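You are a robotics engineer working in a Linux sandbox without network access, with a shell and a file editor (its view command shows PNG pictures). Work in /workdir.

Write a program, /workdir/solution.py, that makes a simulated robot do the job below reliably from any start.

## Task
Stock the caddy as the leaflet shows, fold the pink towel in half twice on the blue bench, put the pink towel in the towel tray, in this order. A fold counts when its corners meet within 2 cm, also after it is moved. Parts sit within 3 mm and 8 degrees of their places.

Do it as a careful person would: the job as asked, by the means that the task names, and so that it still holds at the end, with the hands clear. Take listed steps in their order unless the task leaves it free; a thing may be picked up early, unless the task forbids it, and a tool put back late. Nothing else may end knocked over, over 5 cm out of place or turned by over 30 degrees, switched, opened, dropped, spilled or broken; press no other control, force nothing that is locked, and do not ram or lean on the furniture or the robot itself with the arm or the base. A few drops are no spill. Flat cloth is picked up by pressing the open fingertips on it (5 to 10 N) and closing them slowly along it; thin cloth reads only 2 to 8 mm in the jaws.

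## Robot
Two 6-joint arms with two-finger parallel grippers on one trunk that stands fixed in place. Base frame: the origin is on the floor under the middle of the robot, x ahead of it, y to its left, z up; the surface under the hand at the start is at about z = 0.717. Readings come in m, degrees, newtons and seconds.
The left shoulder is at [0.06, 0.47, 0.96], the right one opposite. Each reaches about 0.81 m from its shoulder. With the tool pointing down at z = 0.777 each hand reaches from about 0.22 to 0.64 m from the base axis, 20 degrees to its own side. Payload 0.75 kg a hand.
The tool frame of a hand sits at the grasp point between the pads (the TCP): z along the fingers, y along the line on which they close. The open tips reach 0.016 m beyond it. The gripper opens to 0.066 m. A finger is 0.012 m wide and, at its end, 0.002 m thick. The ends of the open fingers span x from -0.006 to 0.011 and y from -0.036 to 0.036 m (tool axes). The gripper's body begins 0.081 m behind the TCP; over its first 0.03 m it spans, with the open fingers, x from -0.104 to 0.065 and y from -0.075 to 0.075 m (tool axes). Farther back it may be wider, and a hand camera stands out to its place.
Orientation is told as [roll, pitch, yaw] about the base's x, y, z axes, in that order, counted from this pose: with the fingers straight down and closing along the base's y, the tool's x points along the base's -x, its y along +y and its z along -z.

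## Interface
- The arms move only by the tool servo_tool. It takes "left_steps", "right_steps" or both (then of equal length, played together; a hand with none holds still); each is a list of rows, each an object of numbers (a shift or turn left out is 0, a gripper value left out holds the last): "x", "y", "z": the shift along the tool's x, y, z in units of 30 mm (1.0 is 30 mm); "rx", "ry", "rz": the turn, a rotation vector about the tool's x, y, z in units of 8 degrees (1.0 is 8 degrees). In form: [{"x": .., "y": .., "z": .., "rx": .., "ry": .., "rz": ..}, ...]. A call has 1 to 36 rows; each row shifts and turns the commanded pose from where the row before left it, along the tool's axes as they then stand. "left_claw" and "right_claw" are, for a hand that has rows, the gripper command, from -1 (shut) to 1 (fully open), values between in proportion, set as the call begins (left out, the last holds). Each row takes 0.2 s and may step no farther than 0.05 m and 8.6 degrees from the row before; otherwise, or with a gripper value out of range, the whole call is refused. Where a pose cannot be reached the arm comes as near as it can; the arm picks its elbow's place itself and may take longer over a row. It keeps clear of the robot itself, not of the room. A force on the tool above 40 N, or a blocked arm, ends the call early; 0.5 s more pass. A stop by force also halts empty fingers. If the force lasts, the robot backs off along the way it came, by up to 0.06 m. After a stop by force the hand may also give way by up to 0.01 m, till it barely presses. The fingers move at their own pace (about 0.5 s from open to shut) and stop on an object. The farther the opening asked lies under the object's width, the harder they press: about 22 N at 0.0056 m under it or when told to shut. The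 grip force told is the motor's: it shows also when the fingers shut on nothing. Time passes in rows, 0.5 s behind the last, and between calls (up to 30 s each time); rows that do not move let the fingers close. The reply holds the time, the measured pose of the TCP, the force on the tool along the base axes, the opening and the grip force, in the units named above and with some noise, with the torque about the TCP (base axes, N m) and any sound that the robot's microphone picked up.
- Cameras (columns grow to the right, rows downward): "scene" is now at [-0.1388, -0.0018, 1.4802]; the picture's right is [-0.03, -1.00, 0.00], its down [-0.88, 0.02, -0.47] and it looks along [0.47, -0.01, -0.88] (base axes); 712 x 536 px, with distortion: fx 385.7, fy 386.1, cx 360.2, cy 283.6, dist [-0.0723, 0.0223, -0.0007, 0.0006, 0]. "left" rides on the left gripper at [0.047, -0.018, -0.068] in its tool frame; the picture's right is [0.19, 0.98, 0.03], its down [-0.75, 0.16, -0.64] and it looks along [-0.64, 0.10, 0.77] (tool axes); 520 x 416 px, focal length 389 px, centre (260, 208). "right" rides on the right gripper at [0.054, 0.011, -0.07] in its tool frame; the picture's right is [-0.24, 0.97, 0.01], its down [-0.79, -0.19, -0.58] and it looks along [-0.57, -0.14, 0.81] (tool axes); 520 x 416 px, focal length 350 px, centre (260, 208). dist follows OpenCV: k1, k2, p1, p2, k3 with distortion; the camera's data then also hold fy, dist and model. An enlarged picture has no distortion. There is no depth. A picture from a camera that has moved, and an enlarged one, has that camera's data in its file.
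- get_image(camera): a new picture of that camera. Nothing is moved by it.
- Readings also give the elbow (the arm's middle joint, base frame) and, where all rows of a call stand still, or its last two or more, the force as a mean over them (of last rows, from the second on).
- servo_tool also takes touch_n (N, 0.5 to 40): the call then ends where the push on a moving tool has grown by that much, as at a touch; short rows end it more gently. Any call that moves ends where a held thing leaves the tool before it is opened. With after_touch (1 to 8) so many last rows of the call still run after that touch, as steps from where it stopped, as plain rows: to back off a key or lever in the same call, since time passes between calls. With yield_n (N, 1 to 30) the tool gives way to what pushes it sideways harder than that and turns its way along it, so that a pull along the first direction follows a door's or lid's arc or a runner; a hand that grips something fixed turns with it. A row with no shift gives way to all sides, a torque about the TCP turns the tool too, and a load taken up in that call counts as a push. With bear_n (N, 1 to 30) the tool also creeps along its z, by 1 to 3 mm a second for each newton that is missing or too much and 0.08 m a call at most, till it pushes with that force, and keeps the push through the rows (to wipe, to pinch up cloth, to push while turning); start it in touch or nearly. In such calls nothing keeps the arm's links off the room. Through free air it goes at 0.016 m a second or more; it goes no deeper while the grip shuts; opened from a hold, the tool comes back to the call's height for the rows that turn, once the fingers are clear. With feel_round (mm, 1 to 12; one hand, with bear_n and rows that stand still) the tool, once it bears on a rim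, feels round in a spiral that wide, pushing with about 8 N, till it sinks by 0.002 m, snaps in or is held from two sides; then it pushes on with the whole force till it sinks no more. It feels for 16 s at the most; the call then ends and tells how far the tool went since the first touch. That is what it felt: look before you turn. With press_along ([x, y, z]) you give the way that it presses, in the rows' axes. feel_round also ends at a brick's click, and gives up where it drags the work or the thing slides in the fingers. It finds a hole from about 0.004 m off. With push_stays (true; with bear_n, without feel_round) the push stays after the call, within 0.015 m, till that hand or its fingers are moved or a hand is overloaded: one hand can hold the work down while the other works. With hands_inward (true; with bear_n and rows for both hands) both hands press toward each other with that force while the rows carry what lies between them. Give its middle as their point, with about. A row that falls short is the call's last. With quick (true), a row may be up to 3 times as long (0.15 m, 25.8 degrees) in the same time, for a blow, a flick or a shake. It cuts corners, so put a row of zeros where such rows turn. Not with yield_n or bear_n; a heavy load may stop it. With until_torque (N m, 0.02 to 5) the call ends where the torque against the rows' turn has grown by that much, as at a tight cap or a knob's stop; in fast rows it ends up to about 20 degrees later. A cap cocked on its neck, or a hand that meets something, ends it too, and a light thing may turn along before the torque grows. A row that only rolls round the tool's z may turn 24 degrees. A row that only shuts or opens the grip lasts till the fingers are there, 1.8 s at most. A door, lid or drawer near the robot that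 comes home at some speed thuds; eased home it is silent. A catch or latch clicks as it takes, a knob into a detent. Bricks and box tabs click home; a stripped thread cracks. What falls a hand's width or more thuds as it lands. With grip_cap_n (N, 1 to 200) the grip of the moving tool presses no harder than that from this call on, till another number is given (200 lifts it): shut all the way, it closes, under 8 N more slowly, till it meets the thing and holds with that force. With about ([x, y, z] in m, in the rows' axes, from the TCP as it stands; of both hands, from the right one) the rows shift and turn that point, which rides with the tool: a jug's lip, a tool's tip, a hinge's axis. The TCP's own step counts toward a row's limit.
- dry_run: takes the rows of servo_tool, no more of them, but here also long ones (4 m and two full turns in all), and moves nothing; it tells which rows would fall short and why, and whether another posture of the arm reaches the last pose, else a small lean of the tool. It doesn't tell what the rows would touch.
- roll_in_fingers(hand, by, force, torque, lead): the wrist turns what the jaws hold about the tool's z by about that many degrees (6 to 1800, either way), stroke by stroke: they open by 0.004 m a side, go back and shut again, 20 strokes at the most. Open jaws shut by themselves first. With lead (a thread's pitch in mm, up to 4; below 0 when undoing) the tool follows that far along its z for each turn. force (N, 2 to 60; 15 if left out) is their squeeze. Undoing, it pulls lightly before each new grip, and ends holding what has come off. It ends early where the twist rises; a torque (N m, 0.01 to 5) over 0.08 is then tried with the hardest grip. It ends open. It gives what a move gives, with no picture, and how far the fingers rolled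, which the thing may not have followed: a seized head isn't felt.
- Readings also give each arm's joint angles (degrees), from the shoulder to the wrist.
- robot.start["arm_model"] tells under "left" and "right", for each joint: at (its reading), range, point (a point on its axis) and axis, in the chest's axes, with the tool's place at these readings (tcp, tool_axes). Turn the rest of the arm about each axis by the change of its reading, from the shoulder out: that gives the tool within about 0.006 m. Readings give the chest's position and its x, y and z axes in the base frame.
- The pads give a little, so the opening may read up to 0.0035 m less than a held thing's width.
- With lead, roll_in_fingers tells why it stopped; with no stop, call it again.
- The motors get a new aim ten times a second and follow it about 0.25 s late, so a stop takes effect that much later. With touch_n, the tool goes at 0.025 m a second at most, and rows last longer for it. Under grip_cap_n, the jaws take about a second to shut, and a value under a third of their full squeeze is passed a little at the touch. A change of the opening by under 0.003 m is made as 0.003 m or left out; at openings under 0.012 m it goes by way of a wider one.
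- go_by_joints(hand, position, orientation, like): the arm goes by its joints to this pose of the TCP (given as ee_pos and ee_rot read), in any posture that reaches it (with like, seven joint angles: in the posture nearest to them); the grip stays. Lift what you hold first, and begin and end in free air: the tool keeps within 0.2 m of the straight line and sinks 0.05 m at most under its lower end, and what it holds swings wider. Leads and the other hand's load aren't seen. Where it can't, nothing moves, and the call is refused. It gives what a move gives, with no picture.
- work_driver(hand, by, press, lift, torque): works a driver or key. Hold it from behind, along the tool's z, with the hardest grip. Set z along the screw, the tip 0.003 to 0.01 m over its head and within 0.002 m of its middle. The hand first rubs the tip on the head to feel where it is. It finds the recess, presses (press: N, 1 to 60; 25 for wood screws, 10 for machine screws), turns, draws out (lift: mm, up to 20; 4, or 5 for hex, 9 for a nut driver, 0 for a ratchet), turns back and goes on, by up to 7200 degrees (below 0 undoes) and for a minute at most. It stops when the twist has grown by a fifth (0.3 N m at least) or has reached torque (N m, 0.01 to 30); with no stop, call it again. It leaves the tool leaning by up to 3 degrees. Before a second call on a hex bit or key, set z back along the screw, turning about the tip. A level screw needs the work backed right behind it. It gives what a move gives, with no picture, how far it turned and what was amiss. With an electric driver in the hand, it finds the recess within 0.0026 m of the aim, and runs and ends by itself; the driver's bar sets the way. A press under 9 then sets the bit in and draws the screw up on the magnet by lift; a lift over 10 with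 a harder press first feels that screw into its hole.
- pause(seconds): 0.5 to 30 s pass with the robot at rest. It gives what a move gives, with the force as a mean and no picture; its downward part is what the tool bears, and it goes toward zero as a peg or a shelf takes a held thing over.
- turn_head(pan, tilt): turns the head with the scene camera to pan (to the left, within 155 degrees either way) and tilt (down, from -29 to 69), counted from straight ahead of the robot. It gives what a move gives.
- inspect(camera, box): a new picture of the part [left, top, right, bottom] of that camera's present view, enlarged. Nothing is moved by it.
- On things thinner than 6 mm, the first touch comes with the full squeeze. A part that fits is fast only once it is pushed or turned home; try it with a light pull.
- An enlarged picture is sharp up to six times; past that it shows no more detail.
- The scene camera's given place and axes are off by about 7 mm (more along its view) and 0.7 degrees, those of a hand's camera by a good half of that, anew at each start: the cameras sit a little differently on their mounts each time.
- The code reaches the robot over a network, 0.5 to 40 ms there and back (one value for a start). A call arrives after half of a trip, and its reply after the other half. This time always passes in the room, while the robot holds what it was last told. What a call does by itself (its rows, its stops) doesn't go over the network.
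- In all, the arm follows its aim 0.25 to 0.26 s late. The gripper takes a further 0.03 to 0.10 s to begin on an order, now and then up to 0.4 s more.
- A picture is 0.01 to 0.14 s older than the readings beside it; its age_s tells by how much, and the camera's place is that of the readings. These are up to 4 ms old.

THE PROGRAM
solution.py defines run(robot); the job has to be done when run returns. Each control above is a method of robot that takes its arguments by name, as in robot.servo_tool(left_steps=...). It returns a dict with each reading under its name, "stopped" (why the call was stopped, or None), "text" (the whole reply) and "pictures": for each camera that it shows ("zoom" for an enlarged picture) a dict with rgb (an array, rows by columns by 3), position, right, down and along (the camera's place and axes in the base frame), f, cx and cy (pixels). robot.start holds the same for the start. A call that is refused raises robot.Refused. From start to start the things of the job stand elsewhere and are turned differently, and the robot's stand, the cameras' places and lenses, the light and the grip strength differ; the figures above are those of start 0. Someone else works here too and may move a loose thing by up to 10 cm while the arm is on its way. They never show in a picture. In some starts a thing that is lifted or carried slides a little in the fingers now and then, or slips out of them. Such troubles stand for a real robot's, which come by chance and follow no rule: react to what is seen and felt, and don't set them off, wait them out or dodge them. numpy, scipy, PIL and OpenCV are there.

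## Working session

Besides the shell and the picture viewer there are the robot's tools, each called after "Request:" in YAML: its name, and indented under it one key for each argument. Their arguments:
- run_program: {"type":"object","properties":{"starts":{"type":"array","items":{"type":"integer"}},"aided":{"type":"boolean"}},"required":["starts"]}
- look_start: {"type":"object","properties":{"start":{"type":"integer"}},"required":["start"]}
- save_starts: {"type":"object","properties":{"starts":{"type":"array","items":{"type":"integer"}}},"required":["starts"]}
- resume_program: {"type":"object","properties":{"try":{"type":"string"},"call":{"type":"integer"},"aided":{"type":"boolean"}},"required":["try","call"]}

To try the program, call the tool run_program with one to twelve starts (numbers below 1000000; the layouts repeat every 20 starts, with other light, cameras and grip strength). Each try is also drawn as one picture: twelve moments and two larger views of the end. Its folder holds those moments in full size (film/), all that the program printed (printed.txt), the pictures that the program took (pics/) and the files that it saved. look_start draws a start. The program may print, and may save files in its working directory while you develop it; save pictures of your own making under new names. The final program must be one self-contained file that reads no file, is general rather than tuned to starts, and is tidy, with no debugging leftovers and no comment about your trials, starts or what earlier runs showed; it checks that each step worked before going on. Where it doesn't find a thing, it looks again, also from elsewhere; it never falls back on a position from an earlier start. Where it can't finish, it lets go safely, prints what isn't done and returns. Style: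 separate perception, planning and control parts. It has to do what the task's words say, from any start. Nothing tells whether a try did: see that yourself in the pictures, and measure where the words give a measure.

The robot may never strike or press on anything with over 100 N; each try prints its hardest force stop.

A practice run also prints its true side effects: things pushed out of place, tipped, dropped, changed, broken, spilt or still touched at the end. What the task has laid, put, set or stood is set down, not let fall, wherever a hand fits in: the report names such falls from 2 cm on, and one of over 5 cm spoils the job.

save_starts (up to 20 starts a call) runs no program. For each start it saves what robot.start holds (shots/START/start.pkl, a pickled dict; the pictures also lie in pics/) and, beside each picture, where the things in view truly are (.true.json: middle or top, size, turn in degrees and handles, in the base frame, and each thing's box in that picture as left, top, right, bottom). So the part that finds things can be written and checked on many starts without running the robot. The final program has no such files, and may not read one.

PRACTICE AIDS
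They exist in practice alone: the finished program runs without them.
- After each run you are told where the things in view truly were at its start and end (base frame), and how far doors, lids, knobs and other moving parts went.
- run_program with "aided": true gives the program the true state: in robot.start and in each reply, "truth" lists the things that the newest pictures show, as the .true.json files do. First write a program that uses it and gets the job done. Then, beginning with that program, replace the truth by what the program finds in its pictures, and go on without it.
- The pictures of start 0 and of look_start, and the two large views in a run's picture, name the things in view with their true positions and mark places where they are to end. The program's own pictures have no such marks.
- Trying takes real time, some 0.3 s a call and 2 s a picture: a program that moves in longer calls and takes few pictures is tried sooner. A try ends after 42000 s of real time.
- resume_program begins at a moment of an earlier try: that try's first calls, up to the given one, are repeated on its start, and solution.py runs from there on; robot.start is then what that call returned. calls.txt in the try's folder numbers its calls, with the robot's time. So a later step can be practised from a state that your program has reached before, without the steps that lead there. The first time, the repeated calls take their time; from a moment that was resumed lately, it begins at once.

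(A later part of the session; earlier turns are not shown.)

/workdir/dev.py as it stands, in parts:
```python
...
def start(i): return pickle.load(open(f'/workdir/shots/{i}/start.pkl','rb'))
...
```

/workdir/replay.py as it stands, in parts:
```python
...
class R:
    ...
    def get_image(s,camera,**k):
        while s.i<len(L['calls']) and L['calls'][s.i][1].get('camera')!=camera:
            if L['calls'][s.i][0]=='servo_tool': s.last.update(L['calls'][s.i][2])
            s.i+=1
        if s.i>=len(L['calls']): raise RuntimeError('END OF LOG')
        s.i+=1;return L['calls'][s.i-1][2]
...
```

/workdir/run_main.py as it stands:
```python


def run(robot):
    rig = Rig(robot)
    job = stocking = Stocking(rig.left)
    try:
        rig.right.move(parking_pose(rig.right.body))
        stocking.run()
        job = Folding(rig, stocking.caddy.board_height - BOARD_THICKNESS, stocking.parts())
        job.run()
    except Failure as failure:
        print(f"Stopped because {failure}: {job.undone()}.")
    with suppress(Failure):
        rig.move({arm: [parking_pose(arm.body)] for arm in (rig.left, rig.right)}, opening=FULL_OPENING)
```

View /workdir/tmp/m.png

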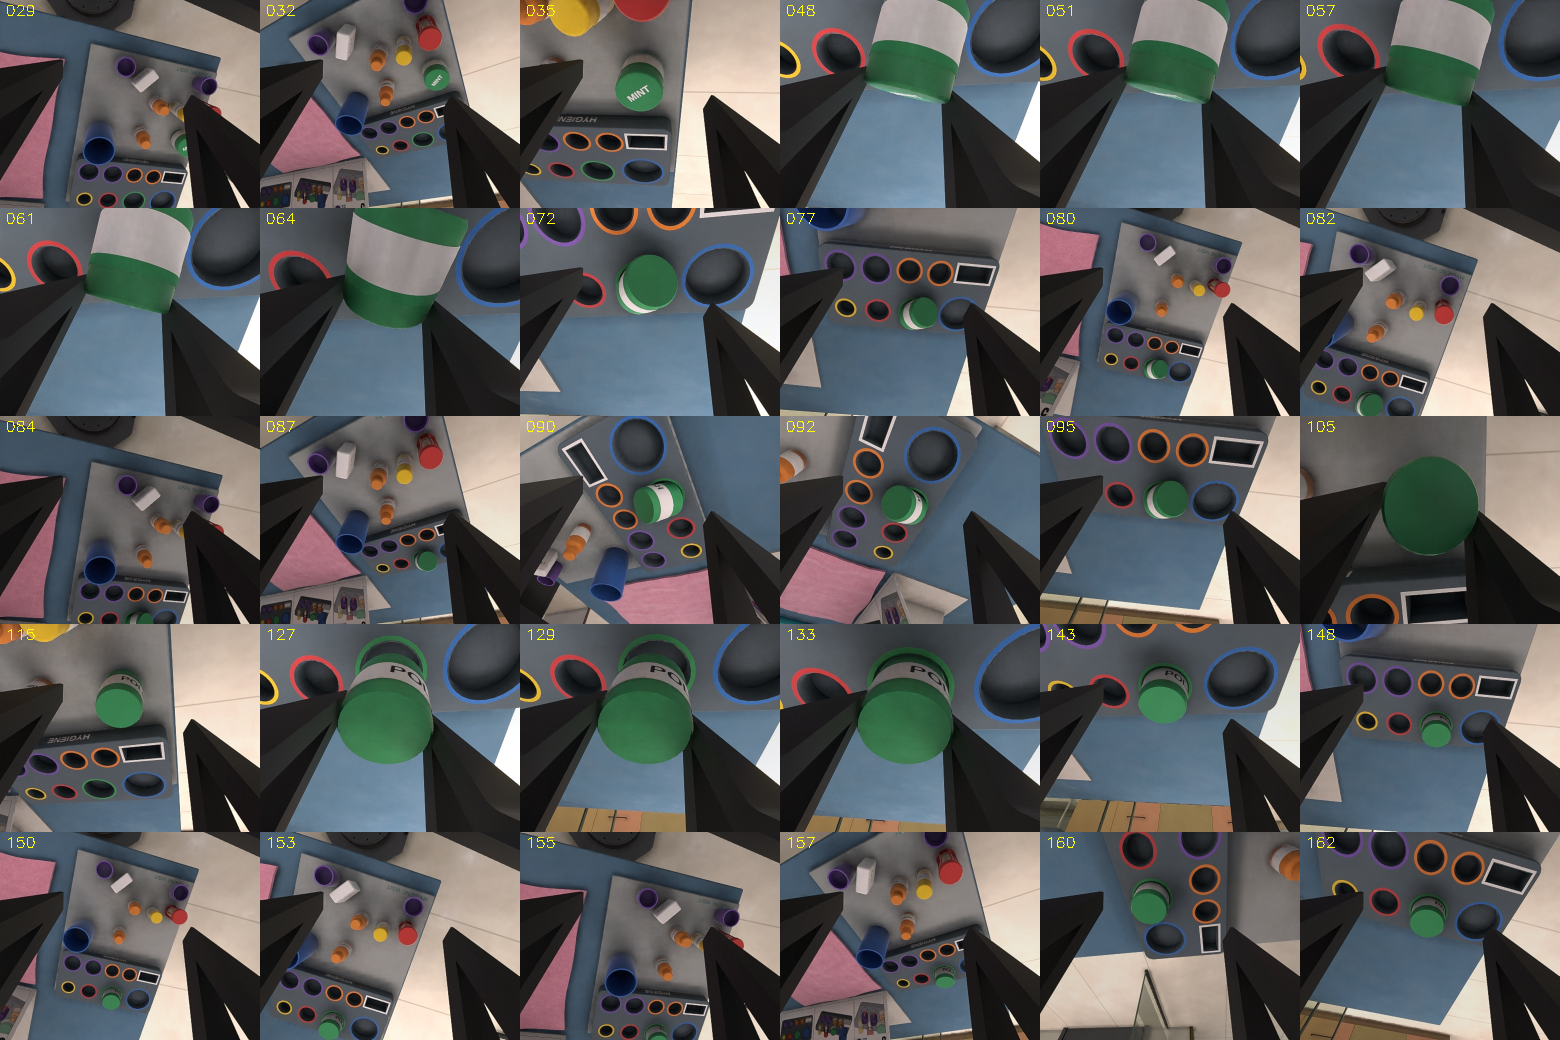

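```bash
cd /workdir && sed -n '/note("at grasp"/,/def check_hold/p;/def aim/,/def check_seat/p' src/50_task.py | grep -v 'note('; sed -n '/^def squared/,/^def seat_evidence/p' src/24_parts.py | grep -v 'note('; cat > solution.py <<'E'
def run(robot):
    r=robot.get_image(camera='left')
    print([t for t in r['truth'] if t['name']=='polish tub'],robot.start['left_ee_pos'],robot.start['left_finger_gap'],robot.start['left_grip_force'])
E
```

```text
        arm.grip(0.0, rest=4, grip_cap_n=PART_GRIP)
        self.held = centred(part.at(inverse(arm.where()) @ part.frame))
        self.check_hold()

    def holds(self):
        return self.held is not None and -0.005 < self.arm.opening() - self.held.width(np.eye(4)) < 0.003

    def check_hold(self):
    def aim(self, in_caddy):
        """Sees, from over the hole, how the part sits in the hand and where exactly the caddy is."""
        over = self.hand_for(self.caddy.frame @ in_caddy, HOLE_DEPTH * self.caddy.scale + 0.026)
        self.arm.move(over, speed=0.05, rest=3)
        view = self.see_in_hand()
        caddy = track_caddy(view, self.caddy, self.seated(),
                            [self.held.at(view.tool @ self.held.frame), *self.loose])
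        if caddy is None:
            raise Failure("the caddy is not where it was")
        self.caddy = caddy

    def enter(self, goal):
        """Brings the part's foot into the mouth of its hole; on the rim, lifts and tries again."""
        arm, depth = self.arm, HOLE_DEPTH * self.caddy.scale
        for aside in ENTRY_TRIES:
            arm.lower(shifted(self.hand_for(goal, depth), aside), (0.013,))
            self.see_in_hand()
            rim = shifted(self.hand_for(goal, depth), aside)
            arm.lower(rim, (0.004,))
            for _ in range(3):
                self.check_hold()
                short = arm.press(shifted(rim, -0.007 * UP), self.held.foot)
                if short < 0.003:
                    break
            if self.has_entered():
                return
            arm.move(shifted(arm.where(), 0.022 * UP), speed=0.05)
        raise Failure(f"the {self.held.kind.name} does not go into its hole")

    def set_down(self, goal):
        """Lowers the part until it stands, and leaves it."""
        arm, held, home = self.arm, self.held, self.hand_for(goal)
        for _ in range(4):
            short = arm.press(shifted(home, -0.002 * UP), held.foot)
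            if short < 0.004 or not self.holds():
                break
        self.held, self.last_foot = None, goal[:3, 3]
        arm.grip(opening_for(held, np.eye(4), RELEASE_PLAY), rest=3)
        arm.move(shifted(home, UP * 0.012), speed=0.04)
        arm.move(self.over(home), speed=0.08)

    def put_down(self, goal):
        """Brings the held part to a place on the board."""
        self.carry(goal)
        self.see_in_hand()
        self.arm.lower(self.hand_for(goal), (0.005,))
        self.loose.append(self.held.at(goal))
        self.set_down(goal)
        self.straighten()

    def straighten(self):
        self.arm.move(self.over(within_reach(self.body, plumb(self.arm.where()))), opening=FULL_OPENING)

    def check_seat(self, hole):
```

Request:
resume_program:
  try: "057_start113"
  call: 36
  aided: true

```text
start 113: the program ran to its end; ended at 69 s after 1 calls; force stops 0; side effects: hc tub is still touched; picture: runs/059_start113/film.png
truly, at the start (base frame, m): mouthwash beaker middle [0.448, 0.167, 0.77], turned -85.0 degrees; polish tub middle [0.419, 0.34, 0.754], turned 130.0 degrees; brushing timer middle [0.338, 0.342, 0.769], turned -54.0 degrees; microbrush tube middle [0.355, 0.302, 0.766], turned -30.0 degrees; mixing pot middle [0.294, 0.336, 0.751], turned -23.0 degrees; mixing pot middle [0.306, 0.175, 0.751], turned -157.0 degrees; varnish bottle middle [0.356, 0.257, 0.764], turned -39.0 degrees; varnish bottle middle [0.425, 0.247, 0.764], turned -85.0 degrees; floss dispenser middle [0.317, 0.215, 0.756], turned 147.0 degrees; pink towel middle [0.496, -0.073, 0.726], its own corners [[0.327, 0.07, 0.726], [0.352, -0.231, 0.728], [0.655, -0.212, 0.726], [0.63, 0.09, 0.726]], 100% lying open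; blue bench top [0.62, -0.067, 0.723], turned -85.0 degrees; towel tray top [0.488, -0.42, 0.727], turned -86.0 degrees; hygiene set-up board middle [0.445, 0.253, 0.728], turned -85.0 degrees; hygiene caddy middle [0.552, 0.263, 0.745], turned -85.0 degrees
truly, at the end (base frame, m): mouthwash beaker middle [0.448, 0.167, 0.77], turned -85.0 degrees; polish tub middle [0.482, 0.272, 0.783], turned 126.0 degrees; brushing timer middle [0.338, 0.342, 0.769], turned -54.0 degrees; microbrush tube middle [0.355, 0.302, 0.766], turned -30.0 degrees; mixing pot middle [0.294, 0.336, 0.751], turned -23.0 degrees; mixing pot middle [0.306, 0.175, 0.751], turned -157.0 degrees; varnish bottle middle [0.356, 0.257, 0.764], turned -39.0 degrees; varnish bottle middle [0.425, 0.247, 0.764], turned -85.0 degrees; floss dispenser middle [0.317, 0.215, 0.756], turned 147.0 degrees; pink towel middle [0.496, -0.073, 0.726], its own corners [[0.327, 0.07, 0.726], [0.352, -0.231, 0.728], [0.655, -0.212, 0.726], [0.63, 0.09, 0.726]], 100% lying open; blue bench top [0.62, -0.067, 0.723], turned -85.0 degrees; towel tray top [0.488, -0.42, 0.727], turned -86.0 degrees; hygiene caddy middle [0.552, 0.263, 0.745], turned -85.0 degrees; hygiene set-up board middle [0.445, 0.253, 0.728], turned -85.0 degrees; towel tray middle [0.488, -0.42, 0.734], turned -86.0 degrees
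[{'name': 'polish tub', 'centre': [0.482, 0.272, 0.783], 'size': [0.042, 0.042, 0.045], 'yaw': 126.0, 'tilt': 41, 'foot_top_z': [0.747, 0.82]}] [0.498, 0.271, 0.8116] 0.0411 16.8
```

```bash
cd /workdir && sed -n '/^def centred/,/^def seat_evidence/p' src/24_parts.py | grep -v 'note('; sed -n '/^class Kind/,/^HOLES/p' src/05_models.py | head -48; grep -n "PART_GRIP =\|MOST_SET" src/50_task.py
```

```text
def centred(held):
    """A part (tool frame) as the shut jaws have squared it between them."""
    axes, across = held.frame[:3, :3], held.frame[1, :3]
    most = np.abs(across).argmax()
    pressed = unit(axes @ (across * (np.eye(3)[most] if any(held.kind.core) or most == 2 else [1, 1, 0])))
    held = held.turned_to(turn(np.cross(pressed, [0, 1, 0])) @ axes)
    return held.at(shifted(held.frame, [0, -held.middle[1], 0]))


def fit_held_part(held, view, others):
    """Where a part sits in the fingers now (tool frame); it may have slid or swung in them."""
    freedom = [0.003, 0.0005, 0.004, 0.03, 0.04, 0.02]
    view, others = view.into_jaws(), [other for other in others if other.kind is held.kind]
    best, best_merit = held, 0.3
    for ahead, swing, down in product((0, 0.006, -0.006), (0, 0.2, -0.2), (0, 0.005, 0.01)):
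        slid = pose(TIP + [ahead, 0, down], turn([0, swing, 0])) @ pose(-TIP)
        for spans in ((0.0015, 0.001, 0.001), (0.004, 0.002, 0.001, 0.001)):
            fit = fit_part(held.at(view.tool @ slid @ held.frame), [view], freedom, others, spans,
                           held.frame[:3, :3].T)
            now = held.at(inverse(view.tool) @ fit.part.frame)
            merit = fit.share - 12 * np.linalg.norm(now.foot - held.foot)
            if merit > best_merit:
                best, best_merit = now, merit
        if best_merit > 0.55:
            break
    KEEP.setdefault('held',[]).append((len(_SPY[0].calls) if _SPY else 0,held.kind.colour,held.seated,held.frame,best.frame,[(o.kind.colour,o.frame,o.seated) for o in others]))
    return best


def mark_strength(part, views):
    """How strongly the views show the part's mark where it belongs."""
    if not part.kind.mark:
        return 0.0
    heights, tint = part.kind.mark
    strengths = []
    for view in views:
        face = np.sign(apply(inverse(part.frame), view.camera[:3, 3])[0]) * any(part.kind.core)
        points = np.array([[[face * (part.kind.core[0] + part.kind.radius), y * part.kind.core[1], z]
                            for y in np.linspace(-0.7, 0.7, 20)] for z in np.linspace(*heights, 8)])
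        colours = sample(view.rgb, view.project(apply(part.frame, points * part.scale / 1000)))
        strengths.append((colours @ tint).mean())
    return np.mean(strengths)


def fit_either_way(part, views, others, origin):
    """Fits a fallen part both ways round. If they look alike, its foot is the end nearer to the
    place where it came down."""
    ways = [part]
    if part.tilt > np.radians(75):
        ways.append(part.turned_to(part.frame[:3, :3] @ np.diag([1.0, -1, -1])))
    fits = [fit_part(way, views, fallen_freedom(part.kind), others, WIDE_SPANS)
            for way in sorted(ways, key=lambda way: flat_distance(way.foot, origin))]
    return max(fits, key=lambda fit: fit.agreeing - 0.5 * fit.sought + 6 * mark_strength(fit.part, views)
               + (3 if part.kind.bore else 10) * (fit is fits[0]))


def seat_evidence(views, caddy, hole, others):
class Kind:
    """A kind of part.

    Its profile runs from the foot up: height and radius in millimetres, and what the side
    shows below that height. The radius is laid round a core rectangle with these half sides.
    A mark (sand, lettering) tells two like ends apart: its heights and its tint."""
    name: str
    colour: str
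    count: int
    grip_height: float
    profile: tuple
    core: tuple = (0, 0)
    bore: float = 0
    mark: tuple = ()

    @property
    def radius(self):
        return self.profile[2][1]


PAINT, LABEL, GLASS = 1, 0, 2
TUB = Kind("polish tub", "green", 1, 24, (
    (0, 18.5, PAINT), (1.3, 19.8, PAINT), (7.5, 20.2, PAINT), (25.3, 20.2, LABEL),
    (40.6, 19.8, PAINT), (42, 18.5, PAINT)))
BEAKER = Kind("mouthwash beaker", "blue", 1, 53, (
    (0, 23.5, PAINT), (1.5, 25, PAINT), (72, 25, PAINT)), bore=23)
TUBE = Kind("microbrush tube", "yellow", 1, 46, (
    (0, 9.5, PAINT), (1.4, 11, PAINT), (19.4, 11.2, PAINT), (43.6, 11.2, LABEL),
    (62.5, 10.9, PAINT), (64, 9.5, PAINT)))
TIMER = Kind("brushing timer", "red", 1, 54, (
    (0, 13.5, PAINT), (1, 14.5, PAINT), (8.4, 14.5, PAINT), (35, 14.5, GLASS),
    (61.6, 14.5, LABEL), (68.2, 14.5, PAINT), (70, 13, PAINT)), mark=((14, 28), (0, 1, -1)))
BOTTLE = Kind("varnish bottle", "orange", 2, 30, (
    (0, 11, PAINT), (1.3, 12.2, PAINT), (9.7, 12.6, PAINT), (29, 12.6, LABEL), (41.1, 12.3, PAINT),
    (43, 11.2, PAINT), (43, 8.4, PAINT), (58.2, 8.4, PAINT), (60, 6.6, PAINT)))
FLOSS = Kind("floss dispenser", "white", 1, 29, (
    (0, 1, PAINT), (2, 2.5, PAINT), (44.3, 2.5, PAINT), (46, 1.2, PAINT)),
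    core=(6.5, 17.5), mark=((28, 32), (-1, 1, 0)))
POT = Kind("mixing pot", "purple", 2, 23, (
    (0, 14.5, PAINT), (1.2, 16, PAINT), (36, 16, PAINT)), bore=14)
LEAFLET_STEPS = ((TUB, BEAKER), (TUBE, TIMER), (BOTTLE, FLOSS), (POT,))
KINDS = {kind.colour: kind for step in LEAFLET_STEPS for kind in step}

# Roughly the bench's height, as the task tells it; only a first guess for the search.
TOLD_BENCH_HEIGHT = 0.717


14:PART_GRIP = 18
```

Request:
resume_program:
  try: "057_start113"
  call: 35
  aided: true

```text
start 113: the program ran to its end; ended at 66 s after 1 calls; force stops 0; side effects: hc tub is still touched; picture: runs/060_start113/film.png
truly, at the start (base frame, m): mouthwash beaker middle [0.448, 0.167, 0.77], turned -85.0 degrees; polish tub middle [0.419, 0.34, 0.754], turned 130.0 degrees; brushing timer middle [0.338, 0.342, 0.769], turned -54.0 degrees; microbrush tube middle [0.355, 0.302, 0.766], turned -30.0 degrees; mixing pot middle [0.294, 0.336, 0.751], turned -23.0 degrees; mixing pot middle [0.306, 0.175, 0.751], turned -157.0 degrees; varnish bottle middle [0.356, 0.257, 0.764], turned -39.0 degrees; varnish bottle middle [0.425, 0.247, 0.764], turned -85.0 degrees; floss dispenser middle [0.317, 0.215, 0.756], turned 147.0 degrees; pink towel middle [0.496, -0.073, 0.726], its own corners [[0.327, 0.07, 0.726], [0.352, -0.231, 0.728], [0.655, -0.212, 0.726], [0.63, 0.09, 0.726]], 100% lying open; blue bench top [0.62, -0.067, 0.723], turned -85.0 degrees; towel tray top [0.488, -0.42, 0.727], turned -86.0 degrees; hygiene set-up board middle [0.445, 0.253, 0.728], turned -85.0 degrees; hygiene caddy middle [0.552, 0.263, 0.745], turned -85.0 degrees
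truly, at the end (base frame, m): mouthwash beaker middle [0.448, 0.167, 0.77], turned -85.0 degrees; polish tub middle [0.418, 0.339, 0.755], turned 132.0 degrees; brushing timer middle [0.338, 0.342, 0.769], turned -54.0 degrees; microbrush tube middle [0.355, 0.302, 0.766], turned -30.0 degrees; mixing pot middle [0.294, 0.336, 0.751], turned -23.0 degrees; mixing pot middle [0.306, 0.175, 0.751], turned -157.0 degrees; varnish bottle middle [0.356, 0.257, 0.764], turned -39.0 degrees; varnish bottle middle [0.425, 0.247, 0.764], turned -85.0 degrees; floss dispenser middle [0.317, 0.215, 0.756], turned 147.0 degrees; pink towel middle [0.496, -0.073, 0.726], its own corners [[0.327, 0.07, 0.726], [0.352, -0.231, 0.728], [0.655, -0.212, 0.726], [0.63, 0.09, 0.726]], 100% lying open; blue bench top [0.62, -0.067, 0.723], turned -85.0 degrees; towel tray top [0.488, -0.42, 0.727], turned -86.0 degrees; hygiene set-up board middle [0.445, 0.253, 0.728], turned -85.0 degrees; hygiene caddy middle [0.552, 0.263, 0.745], turned -85.0 degrees; towel tray middle [0.488, -0.42, 0.734], turned -86.0 degrees
[{'name': 'polish tub', 'centre': [0.418, 0.339, 0.755], 'size': [0.042, 0.042, 0.045], 'yaw': 132.0, 'tilt': 1, 'foot_top_z': [0.732, 0.777]}] [0.4222, 0.3407, 0.7864] 0.0427 0.7
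```

```bash
cd /workdir && sed -n '1,/def seated/p' src/50_task.py | grep -v 'note(' | sed -n '12,200p' | grep -v '^$' | sed -n '1,8p;/^class Stocking/,$p'; sed -n '/def survey/,/def seat(/p' src/50_task.py | grep -vE 'note\(|KEEP|^$'; sed -n '/^def fallen_attitudes/,$p' src/24_parts.py | grep -vE 'note\(|^$'; grep -l "held" an*.py
```

```text
FURTHER_LOOKS = ((-0.2, 0.06, 0.33, 60, -5, 0), (0.03, 0.0, 0.33, 70, -10, 0),
                 (-0.05, -0.18, 0.33, -20, -20, 0), (-0.2, -0.18, 0.33, -60, -20, 0))
PART_GRIP = 18
MOST_LIKE_SETBACKS = 4
# Where a part is tried, relative to the middle of its hole.
ENTRY_TRIES = (*np.zeros((3, 3)), *(0.0018 * circle(4)), *(0.003 * circle(6)))
def look_at(arm, target, distance, yaw, lean, roll, lowest):
    """Takes the camera to a view of the target, the hand no lower than this, and looks."""
class Stocking:
    """Fills the caddy with one arm."""
    def __init__(self, arm):
        self.arm, self.body = arm, arm.body
        self.caddy, self.loose, self.filled = None, [], []
        # The part in the hand (tool frame), and where its foot last was.
        self.held, self.last_foot = None, np.zeros(3)
    def seated(self, but=None):
    def survey(self):
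        """Sees anew where the caddy and all parts are; returns the views of the board."""
        close = self.look(*CADDY_LOOK)
        self.caddy = track_caddy(close, self.caddy, self.seated(), self.loose) or self.find_caddy_again()
        views = []
        for looks in (BOARD_LOOKS, FURTHER_LOOKS):
            views += [self.look(*how) for how in looks]
            self.read_board([close, *views])
            if len(self.parts()) == len(HOLES):
                break
        return views
    def read_board(self, views):
        self.filled = [hole for hole in HOLES if seat_evidence(views, self.caddy, hole, self.seated(hole))
                       > (0.45 if hole in self.filled else 0.72)]
        wanted = [KINDS[hole[0]] for hole in HOLES if hole not in self.filled]
        self.loose = find_parts(views, self.caddy, wanted, self.seated())
    def over(self, T):
        """The pose, lifted until the whole hand is clear of the parts' tops."""
        lowest = apply(T, hand_points(self.body, FULL_OPENING))[:, 2].min()
        return shifted(T, UP * max(0.0, self.clear_height() - lowest))
    def run(self):
        self.measure()
        self.fill()
    def fill(self):
        setbacks = Counter()
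        while holes := self.open_holes():
            try:
                self.work_on(holes)
                if not self.open_holes():
                    self.check_all()
                if self.open_holes() == holes:
                    setbacks["a fallen part could not be stood up"] += 0.5
            except Failure as failure:
                setbacks[str(failure)] += 1
                self.let_go()
                self.survey()
            for reason, count in setbacks.items():
                if count > MOST_LIKE_SETBACKS:
                    raise Failure(reason)
    def undone(self):
        return (f"{len(HOLES) - len(self.filled)} parts are not in the caddy, "
                "the towel is not folded and not in the tray")
    def open_holes(self):
        """The empty holes of the leaflet's first step that has any."""
        steps = ([hole for hole in HOLES if KINDS[hole[0]] in step and hole not in self.filled]
                 for step in LEAFLET_STEPS)
        return next(filter(None, steps), [])
    def work_on(self, holes):
        """Fills one of these holes or, if a part for them has fallen over, rights that."""
        due = [part for part in self.loose if any(part.kind.colour == hole[0] for hole in holes)]
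        strays = [part for part in due if not self.stands_on_board(part)]
        if strays:
            due = [self.examine(strays[0])]
            if due[0].tilt >= UPRIGHT:
                return self.set_right(due[0])
        if not due:
            raise Failure("a part was not found")
        others = [part for part in self.parts() if part not in due]
        self.seat(*plan_step(self.body, self.caddy, holes, due, others)[1:])
    def examine(self, part):
        """Looks at a stray part from close by, from both of its ends and from a side."""
        natural = bearing(part.middle - self.body.chain.shoulder)
        turns = np.clip(wrap(bearing(part.frame[:3, 2]) - natural + np.array([0, np.pi])), -2.2, 2.2)
        views = [look_at(self.arm, part.middle, 0.23, yaw, 0, 0, self.clear_height() + 0.03)
                 for yaw in np.degrees(natural + np.linspace(*turns, 3))]
        self.loose.remove(part)
        fit = fit_either_way(part, views, self.parts(), self.last_foot)
        if fit.share < 0.45:
            raise Failure(f"the {part.kind.name} is not where it was")
        self.loose.append(fit.part)
        return fit.part
    def set_right(self, part):
        self.loose.remove(part)
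        plan = plan_righting(self.body, part, self.caddy, self.parts())
        self.take(part, plan)
        self.put_down(plan.goal)
    def seat(self, part, hole):
def fallen_attitudes(kind):
    angles = [(0, tilt, yaw) for tilt, step in ((25, 45), (55, 30), (90, 15)) for yaw in range(0, 360, step)]
    if any(kind.core):
        angles += [(90, 0, yaw) for yaw in range(0, 180, 15)]
    return list(Rotation.from_euler("xyz", angles, degrees=True).as_matrix())
def find_parts(views, caddy, wanted, known=()):
    """The wanted parts (a kind may be listed twice), as far as the views show them."""
    parts = []
    kinds = sorted(set(wanted), key=lambda kind: (kind.colour == "white", -kind.profile[-1][0]))
    for (seek, least), kind in product(((Search.standing, 0.55), (Search.fallen, 0.5)), kinds):
        missing = wanted.count(kind) - [part.kind for part in parts].count(kind)
        if not missing:
            continue
        fits = sorted(seek(Search(kind, views, caddy, [*known, *parts])), key=lambda fit: -fit.share)
        for fit in fits:
            if (missing and fit.share > least and fit.agreeing > 70
                    and all(other.distance_to(fit.part.middle) > 0.004 for other in [*known, *parts])):
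                parts.append(fit.part)
                missing -= 1
    return parts
an13.py
an18.py
an20.py
an21.py
an23.py
```

```bash
cd /workdir && ls && wc -l src/*.py run_main.py && cat src/50_task.py
```

```text
__pycache__
allpics.py
an1.py
an10.py
an13.py
an14.py
an15.py
an16.py
an17.py
an18.py
an19.py
an2.py
an20.py
an21.py
an22.py
an23.py
an24.py
an25.py
an26.py
an27.py
an28.py
an29.py
an3.py
an30.py
an31.py
an32.py
an33.py
an34.py
an35.py
an36.py
an37.py
an38.py
an39.py
an4.py
an40.py
an41.py
an42.py
an43.py
an44.py
an5.py
an6.py
an7.py
an8.py
an9.py
build.sh
cache.py
calls.py
chk_tray.py
dev.py
devhook.py
ed.py
ex1.py
ex10.py
ex11.py
ex12.py
ex13.py
ex14.py
ex15.py
ex16.py
ex17.py
ex18.py
ex19.py
ex2.py
ex3.py
ex4.py
ex5.py
ex6.py
ex7.py
ex8.py
ex9.py
exbase.py
exc.py
exf1.py
exf2.py
lib.py
mkf2.py
mkfinal.py
mkres.py
mont.py
pics
pics.py
plot.py
replay.py
res.py
res2.py
ringdev.py
run_main.py
runs
shots
solution.py
src
st.sh
start0
tl.py
tmp
tw.sh
var.py
zooms.py
    20 src/00_head.py
    97 src/05_models.py
   189 src/10_geometry.py
   111 src/20_view.py
   235 src/22_calib.py
   431 src/24_parts.py
   155 src/26_towel.py
   251 src/30_plan.py
   134 src/32_plan_towel.py
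   188 src/40_control.py
   341 src/50_task.py
   308 src/52_folding.py
    14 run_main.py
  2474 total
# ======================================================================
# The job
# ======================================================================

# Distance, yaw, lean and roll of the looks at the caddy that calibrate the left arm.
CALIBRATION_LOOKS = ((0.40, 0, 10, 0), (0.30, -70, 0, 0), (0.27, -40, -18, 0), (0.30, 0, -8, -18),
                     (0.24, 0, 0, 0), (0.27, 80, -8, 0), (0.33, 35, 10, 10))
# The same for looks at the board, each after its target in the caddy's frame.
CADDY_LOOK = (0.0, 0.0, 0.27, -10, -8, 0)
BOARD_LOOKS = ((-0.17, 0.0, 0.40, 0, -22, 0), (-0.22, 0.06, 0.33, 0, -25, 6),
               (-0.22, -0.06, 0.33, 0, -25, -6), (-0.14, 0.0, 0.34, -40, 0, 0))
FURTHER_LOOKS = ((-0.2, 0.06, 0.33, 60, -5, 0), (0.03, 0.0, 0.33, 70, -10, 0),
                 (-0.05, -0.18, 0.33, -20, -20, 0), (-0.2, -0.18, 0.33, -60, -20, 0))
PART_GRIP = 18
MOST_LIKE_SETBACKS = 4
# Where a part is tried, relative to the middle of its hole.
ENTRY_TRIES = (*np.zeros((3, 3)), *(0.0018 * circle(4)), *(0.003 * circle(6)))


def look_at(arm, target, distance, yaw, lean, roll, lowest):
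    """Takes the camera to a view of the target, the hand no lower than this, and looks."""
    T = viewpoint(arm.body, target, distance, yaw, lean, roll)
    T[2, 3] = max(T[2, 3], lowest)
    arm.move(within_reach(arm.body, T), rest=4)
    return arm.look()


def search_caddy(arm, view, height, scale=1.0):
    """A view that shows the caddy, this one or another, and the caddy as it is seen there."""
    lookouts = [pose([0.33, y, height + 0.3], hand_rotation(0.0, np.radians(lean)))
                for lean in (-5, -25) for y in (0.32, 0.2, 0.44, 0.0)]
    while True:
        caddy = find_caddy(view, height, scale)
        if caddy:
            return view, caddy
        if not lookouts:
            raise Failure("the caddy was not found")
        arm.move(within_reach(arm.body, lookouts.pop(0)), rest=4)
        view = arm.look()


class Stocking:
    """Fills the caddy with one arm."""

    def __init__(self, arm):
        self.arm, self.body = arm, arm.body
        self.caddy, self.loose, self.filled = None, [], []
        # The part in the hand (tool frame), and where its foot last was.
        self.held, self.last_foot = None, np.zeros(3)

    def seated(self, but=None):
        return [self.caddy.part_in(hole) for hole in without(self.filled, but)]

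    def parts(self):
        return self.loose + self.seated()

    def clear_height(self):
        """Above the tops of all parts."""
        tops = [part.hull()[:, 2].max() for part in (self.caddy.part_in(HOLES[0]), *self.loose)]
        return max(tops) + 0.014

    def stands_on_board(self, part):
        return part.tilt < 0.07 and abs(part.foot[2] - self.caddy.board_height) < 0.005

    def measure(self):
        """Finds the caddy and the parts, and calibrates the arm on them."""
        arm, height = self.arm, TOLD_BENCH_HEIGHT + 0.03
        for farther in (0.0, 0.03, -0.02):
            view, caddy = search_caddy(arm, arm.look(), height)
            arm.balance = arm.balance * board_balance(view, caddy)
            middle = view.on_level(view.project(caddy.frame[:3, 3]), height)
            views = [look_at(arm, middle, distance + farther, *angles, height + 0.12)
                     for distance, *angles in CALIBRATION_LOOKS]
            found = [(v, v.project(seen.point(RING_CENTRES)))
                     for v in (view, *views) if (seen := find_caddy(v, height))]
            if len(found) < 6:
                continue
            self.caddy, miss = calibrate_on_caddy(self.body, views, found, caddy)
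            note("calib", len(found), miss, np.degrees(self.body.errors[:6]), self.body.errors[6:] * 1e3, self.caddy.scale, self.caddy.frame[:3, 3] * 1e3)
            if miss < 2.0:
                board_views = self.survey()
                self.caddy, miss = calibrate_on_caddy(self.body, views + board_views, found, self.caddy,
                                                      list(filter(self.stands_on_board, self.loose)))
                note("calib", len(found), miss, np.degrees(self.body.errors[:6]), self.body.errors[6:] * 1e3, self.caddy.scale, self.caddy.frame[:3, 3] * 1e3)
                KEEP['left'] = self.body.errors; KEEP['caddy'] = (self.caddy.frame, self.caddy.scale); KEEP['left_balance'] = arm.balance
                return self.read_board(board_views)
            self.body.errors = np.zeros(12)
        raise Failure("the caddy could not be measured")

    def find_caddy_again(self):
        """After somebody has moved it."""
        caddy = self.caddy
        for distance in (0.42, 0.28):
            view = look_at(self.arm, caddy.point([0.03, 0, 0]), distance, 0, -10, 0,
                           self.clear_height() + 0.09)
            view, seen = search_caddy(self.arm, view, caddy.top, caddy.scale)
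            middle = view.on_level(view.project(seen.frame[:3, 3]), caddy.top)
            caddy = levelled(Caddy(pose(middle, seen.frame[:3, :3]), caddy.scale))
        return caddy

    def look(self, x, y, distance, turned, lean, roll):
        yaw = np.degrees(bearing(self.caddy.frame[:3, 0])) + turned
        return look_at(self.arm, apply(self.caddy.frame, [x, y, 0]), distance, yaw, lean, roll,
                       self.clear_height() + 0.04)

    def survey(self):
        """Sees anew where the caddy and all parts are; returns the views of the board."""
        close = self.look(*CADDY_LOOK)
        self.caddy = track_caddy(close, self.caddy, self.seated(), self.loose) or self.find_caddy_again()
        views = []
        for looks in (BOARD_LOOKS, FURTHER_LOOKS):
            views += [self.look(*how) for how in looks]
            self.read_board([close, *views])
            if len(self.parts()) == len(HOLES):
                break
        return views

    def read_board(self, views):
        self.filled = [hole for hole in HOLES if seat_evidence(views, self.caddy, hole, self.seated(hole))
                       > (0.45 if hole in self.filled else 0.72)]
        wanted = [KINDS[hole[0]] for hole in HOLES if hole not in self.filled]
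        self.loose = find_parts(views, self.caddy, wanted, self.seated())
        note("BOARD", len(self.filled), len(self.loose), [(p.kind.colour, round(np.degrees(p.tilt)), mm(p.middle)) for p in self.loose if not self.stands_on_board(p)])

    def over(self, T):
        """The pose, lifted until the whole hand is clear of the parts' tops."""
        lowest = apply(T, hand_points(self.body, FULL_OPENING))[:, 2].min()
        return shifted(T, UP * max(0.0, self.clear_height() - lowest))

    def run(self):
        self.measure()
        self.fill()

    def fill(self):
        setbacks = Counter()
        while holes := self.open_holes():
            try:
                self.work_on(holes)
                if not self.open_holes():
                    self.check_all()
                if self.open_holes() == holes:
                    setbacks["a fallen part could not be stood up"] += 0.5
            except Failure as failure:
                note("FAIL", failure)
                setbacks[str(failure)] += 1
                self.let_go()
                self.survey()
            for reason, count in setbacks.items():
                if count > MOST_LIKE_SETBACKS:
                    raise Failure(reason)

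    def undone(self):
        return (f"{len(HOLES) - len(self.filled)} parts are not in the caddy, "
                "the towel is not folded and not in the tray")

    def open_holes(self):
        """The empty holes of the leaflet's first step that has any."""
        steps = ([hole for hole in HOLES if KINDS[hole[0]] in step and hole not in self.filled]
                 for step in LEAFLET_STEPS)
        return next(filter(None, steps), [])

    def work_on(self, holes):
        """Fills one of these holes or, if a part for them has fallen over, rights that."""
        due = [part for part in self.loose if any(part.kind.colour == hole[0] for hole in holes)]
        strays = [part for part in due if not self.stands_on_board(part)]
        if strays:
            due = [self.examine(strays[0])]
            if due[0].tilt >= UPRIGHT:
                return self.set_right(due[0])
        if not due:
            raise Failure("a part was not found")
        others = [part for part in self.parts() if part not in due]
        self.seat(*plan_step(self.body, self.caddy, holes, due, others)[1:])

    def examine(self, part):
        """Looks at a stray part from close by, from both of its ends and from a side."""
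        natural = bearing(part.middle - self.body.chain.shoulder)
        turns = np.clip(wrap(bearing(part.frame[:3, 2]) - natural + np.array([0, np.pi])), -2.2, 2.2)
        views = [look_at(self.arm, part.middle, 0.23, yaw, 0, 0, self.clear_height() + 0.03)
                 for yaw in np.degrees(natural + np.linspace(*turns, 3))]
        self.loose.remove(part)
        fit = fit_either_way(part, views, self.parts(), self.last_foot)
        if fit.share < 0.45:
            raise Failure(f"the {part.kind.name} is not where it was")
        self.loose.append(fit.part)
        return fit.part

    def set_right(self, part):
        self.loose.remove(part)
        plan = plan_righting(self.body, part, self.caddy, self.parts())
        self.take(part, plan)
        self.put_down(plan.goal)

    def seat(self, part, hole):
        self.loose.remove(part)
        part = self.approach(part, plan_seating(self.body, part, self.caddy, hole, self.parts()))
        plan = plan_seating(self.body, part, self.caddy, hole, self.parts())
        self.take(part, plan)
        in_caddy = inverse(self.caddy.frame) @ plan.goal
        self.carry(plan.goal)
        self.aim(in_caddy)
        self.enter(self.caddy.frame @ in_caddy)
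        self.set_down(self.caddy.frame @ in_caddy)
        self.check_seat(hole)

    def approach(self, part, plan):
        """The part as it is seen from close by."""
        hand = tips_at(part.middle, 0.0) if plan.take is None else plan.take
        self.arm.move(self.over(drawn_back(hand)), rest=3, opening=FULL_OPENING)
        fit = fit_part(part, [self.arm.look()], standing_freedom(part.kind), self.parts())
        note(part.kind.name, "hover", fit.agreeing, fit.sought, (fit.part.foot - part.foot) * 1e3)
        if fit.share < 0.4:
            raise Failure(f"the {part.kind.name} is not where it was")
        return fit.part

    def take(self, part, plan):
        arm, hand = self.arm, plan.take
        if plan.merit < -0.012:
            raise Failure(f"the fingers cannot get at the {part.kind.name}")
        note("PLAN", part.kind.colour, mm(plan.merit), [np.degrees([yaw_of(T), np.arcsin(T[:3, 2] @ heading(yaw_of(T)))]).round() for T in (hand, plan.goal @ inverse(part.frame) @ hand)], round(np.degrees(part.tilt)), round(np.degrees(part.at(plan.goal).tilt)))
        by_way = [self.over(plumb(hand))] if part.tilt >= UPRIGHT else []
        arm.move(*by_way, self.over(hand), opening=opening_for(part, hand, TAKING_PLAY))
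        over = part.hull()[:, 2].max() + 0.005 - apply(hand, TIP)[2]
        if not arm.lower(hand, (over + 0.012, over, 0.007, 0.0)) or arm.miss(hand, TIP)[1] > 0.007:
            raise Failure(f"the fingers did not get round the {part.kind.name}")
        note("at grasp", np.array(arm.miss(hand, TIP)) * 1e3)
        arm.grip(0.0, rest=4, grip_cap_n=PART_GRIP)
        self.held = centred(part.at(inverse(arm.where()) @ part.frame))
        self.check_hold()

    def holds(self):
        return self.held is not None and -0.005 < self.arm.opening() - self.held.width(np.eye(4)) < 0.003

    def check_hold(self):
        self.last_foot = apply(self.arm.where(), self.held.foot)
        if not self.holds():
            raise Failure(f"the {self.held.kind.name} is not in the hand")

    def see_in_hand(self):
        self.check_hold()
        view = self.arm.look()
        self.held = fit_held_part(self.held, view, self.parts())
        return view

    def has_entered(self):
        """Whether the held part is in its hole, rather than pushed back through the fingers."""
        view = self.arm.look()
        held = fit_held_part(replace(self.held, seated=True), view, self.parts())
        return max(apply(view.tool, [held.foot, self.held.foot])[:, 2]) < self.caddy.top - 0.004

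    def hand_for(self, goal, above=0.0):
        """The hand's pose with the held part in this frame, or so far above it."""
        return shifted(goal @ inverse(self.held.frame), UP * above)

    def carry(self, goal):
        way = carry_way(self.body, self.held, self.arm.where(), self.hand_for(goal), self.caddy, self.parts())
        for piece in (way[:1], *np.array_split(way[1:], len(way) // 6)):
            whole = self.arm.move(*piece, speed=0.08)
            note("way", np.array(self.arm.miss(piece[-1], self.held.foot)) * 1e3)
            self.check_hold()
            if not whole:
                raise Failure(f"the {self.held.kind.name} met something on its way")

    def aim(self, in_caddy):
        """Sees, from over the hole, how the part sits in the hand and where exactly the caddy is."""
        over = self.hand_for(self.caddy.frame @ in_caddy, HOLE_DEPTH * self.caddy.scale + 0.026)
        self.arm.move(over, speed=0.05, rest=3)
        view = self.see_in_hand()
        caddy = track_caddy(view, self.caddy, self.seated(),
                            [self.held.at(view.tool @ self.held.frame), *self.loose])
        if caddy is None:
            raise Failure("the caddy is not where it was")
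        self.caddy = caddy

    def enter(self, goal):
        """Brings the part's foot into the mouth of its hole; on the rim, lifts and tries again."""
        arm, depth = self.arm, HOLE_DEPTH * self.caddy.scale
        for aside in ENTRY_TRIES:
            arm.lower(shifted(self.hand_for(goal, depth), aside), (0.013,))
            self.see_in_hand()
            rim = shifted(self.hand_for(goal, depth), aside)
            arm.lower(rim, (0.004,))
            for _ in range(3):
                self.check_hold()
                short = arm.press(shifted(rim, -0.007 * UP), self.held.foot)
                note("entering", (apply(arm.where(), self.held.foot) - apply(rim, self.held.foot)) * 1e3, arm.read("force"))
                if short < 0.003:
                    break
            if self.has_entered():
                return
            arm.move(shifted(arm.where(), 0.022 * UP), speed=0.05)
        raise Failure(f"the {self.held.kind.name} does not go into its hole")

    def set_down(self, goal):
        """Lowers the part until it stands, and leaves it."""
        arm, held, home = self.arm, self.held, self.hand_for(goal)
        for _ in range(4):
            short = arm.press(shifted(home, -0.002 * UP), held.foot)
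            note("home", (apply(arm.where(), held.foot) - apply(home, held.foot)) * 1e3, arm.read("force"))
            if short < 0.004 or not self.holds():
                break
        self.held, self.last_foot = None, goal[:3, 3]
        arm.grip(opening_for(held, np.eye(4), RELEASE_PLAY), rest=3)
        arm.move(shifted(home, UP * 0.012), speed=0.04)
        arm.move(self.over(home), speed=0.08)

    def put_down(self, goal):
        """Brings the held part to a place on the board."""
        self.carry(goal)
        self.see_in_hand()
        self.arm.lower(self.hand_for(goal), (0.005,))
        self.loose.append(self.held.at(goal))
        self.set_down(goal)
        self.straighten()

    def straighten(self):
        self.arm.move(self.over(within_reach(self.body, plumb(self.arm.where()))), opening=FULL_OPENING)

    def check_seat(self, hole):
        self.arm.move(drawn_back(self.arm.where()), rest=4, opening=FULL_OPENING)
        if seat_evidence([self.arm.look()], self.caddy, hole, self.parts()) < 0.65:
            raise Failure(f"the {KINDS[hole[0]].name} does not sit in its hole")
        self.filled.append(hole)

    def check_all(self):
        view = self.look(*CADDY_LOOK)
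        if any(seat_evidence([view], self.caddy, hole, self.seated(hole)) < 0.5 for hole in HOLES):
            raise Failure("a part no longer sits in its hole")

    def let_go(self):
        """Sets down what the hand still holds, and lifts the hand clear."""
        arm = self.arm
        if self.holds():
            part = self.held.at(arm.where() @ self.held.frame)
            with suppress(Failure):
                self.put_down(part.resting_at(free_spots(part, self.caddy, self.parts(), 1)[0]).frame)
        self.held = None
        arm.grip(arm.opening() + 0.008)
        arm.move(shifted(self.over(arm.where()), 0.02 * UP), speed=0.08)
        self.straighten()
```

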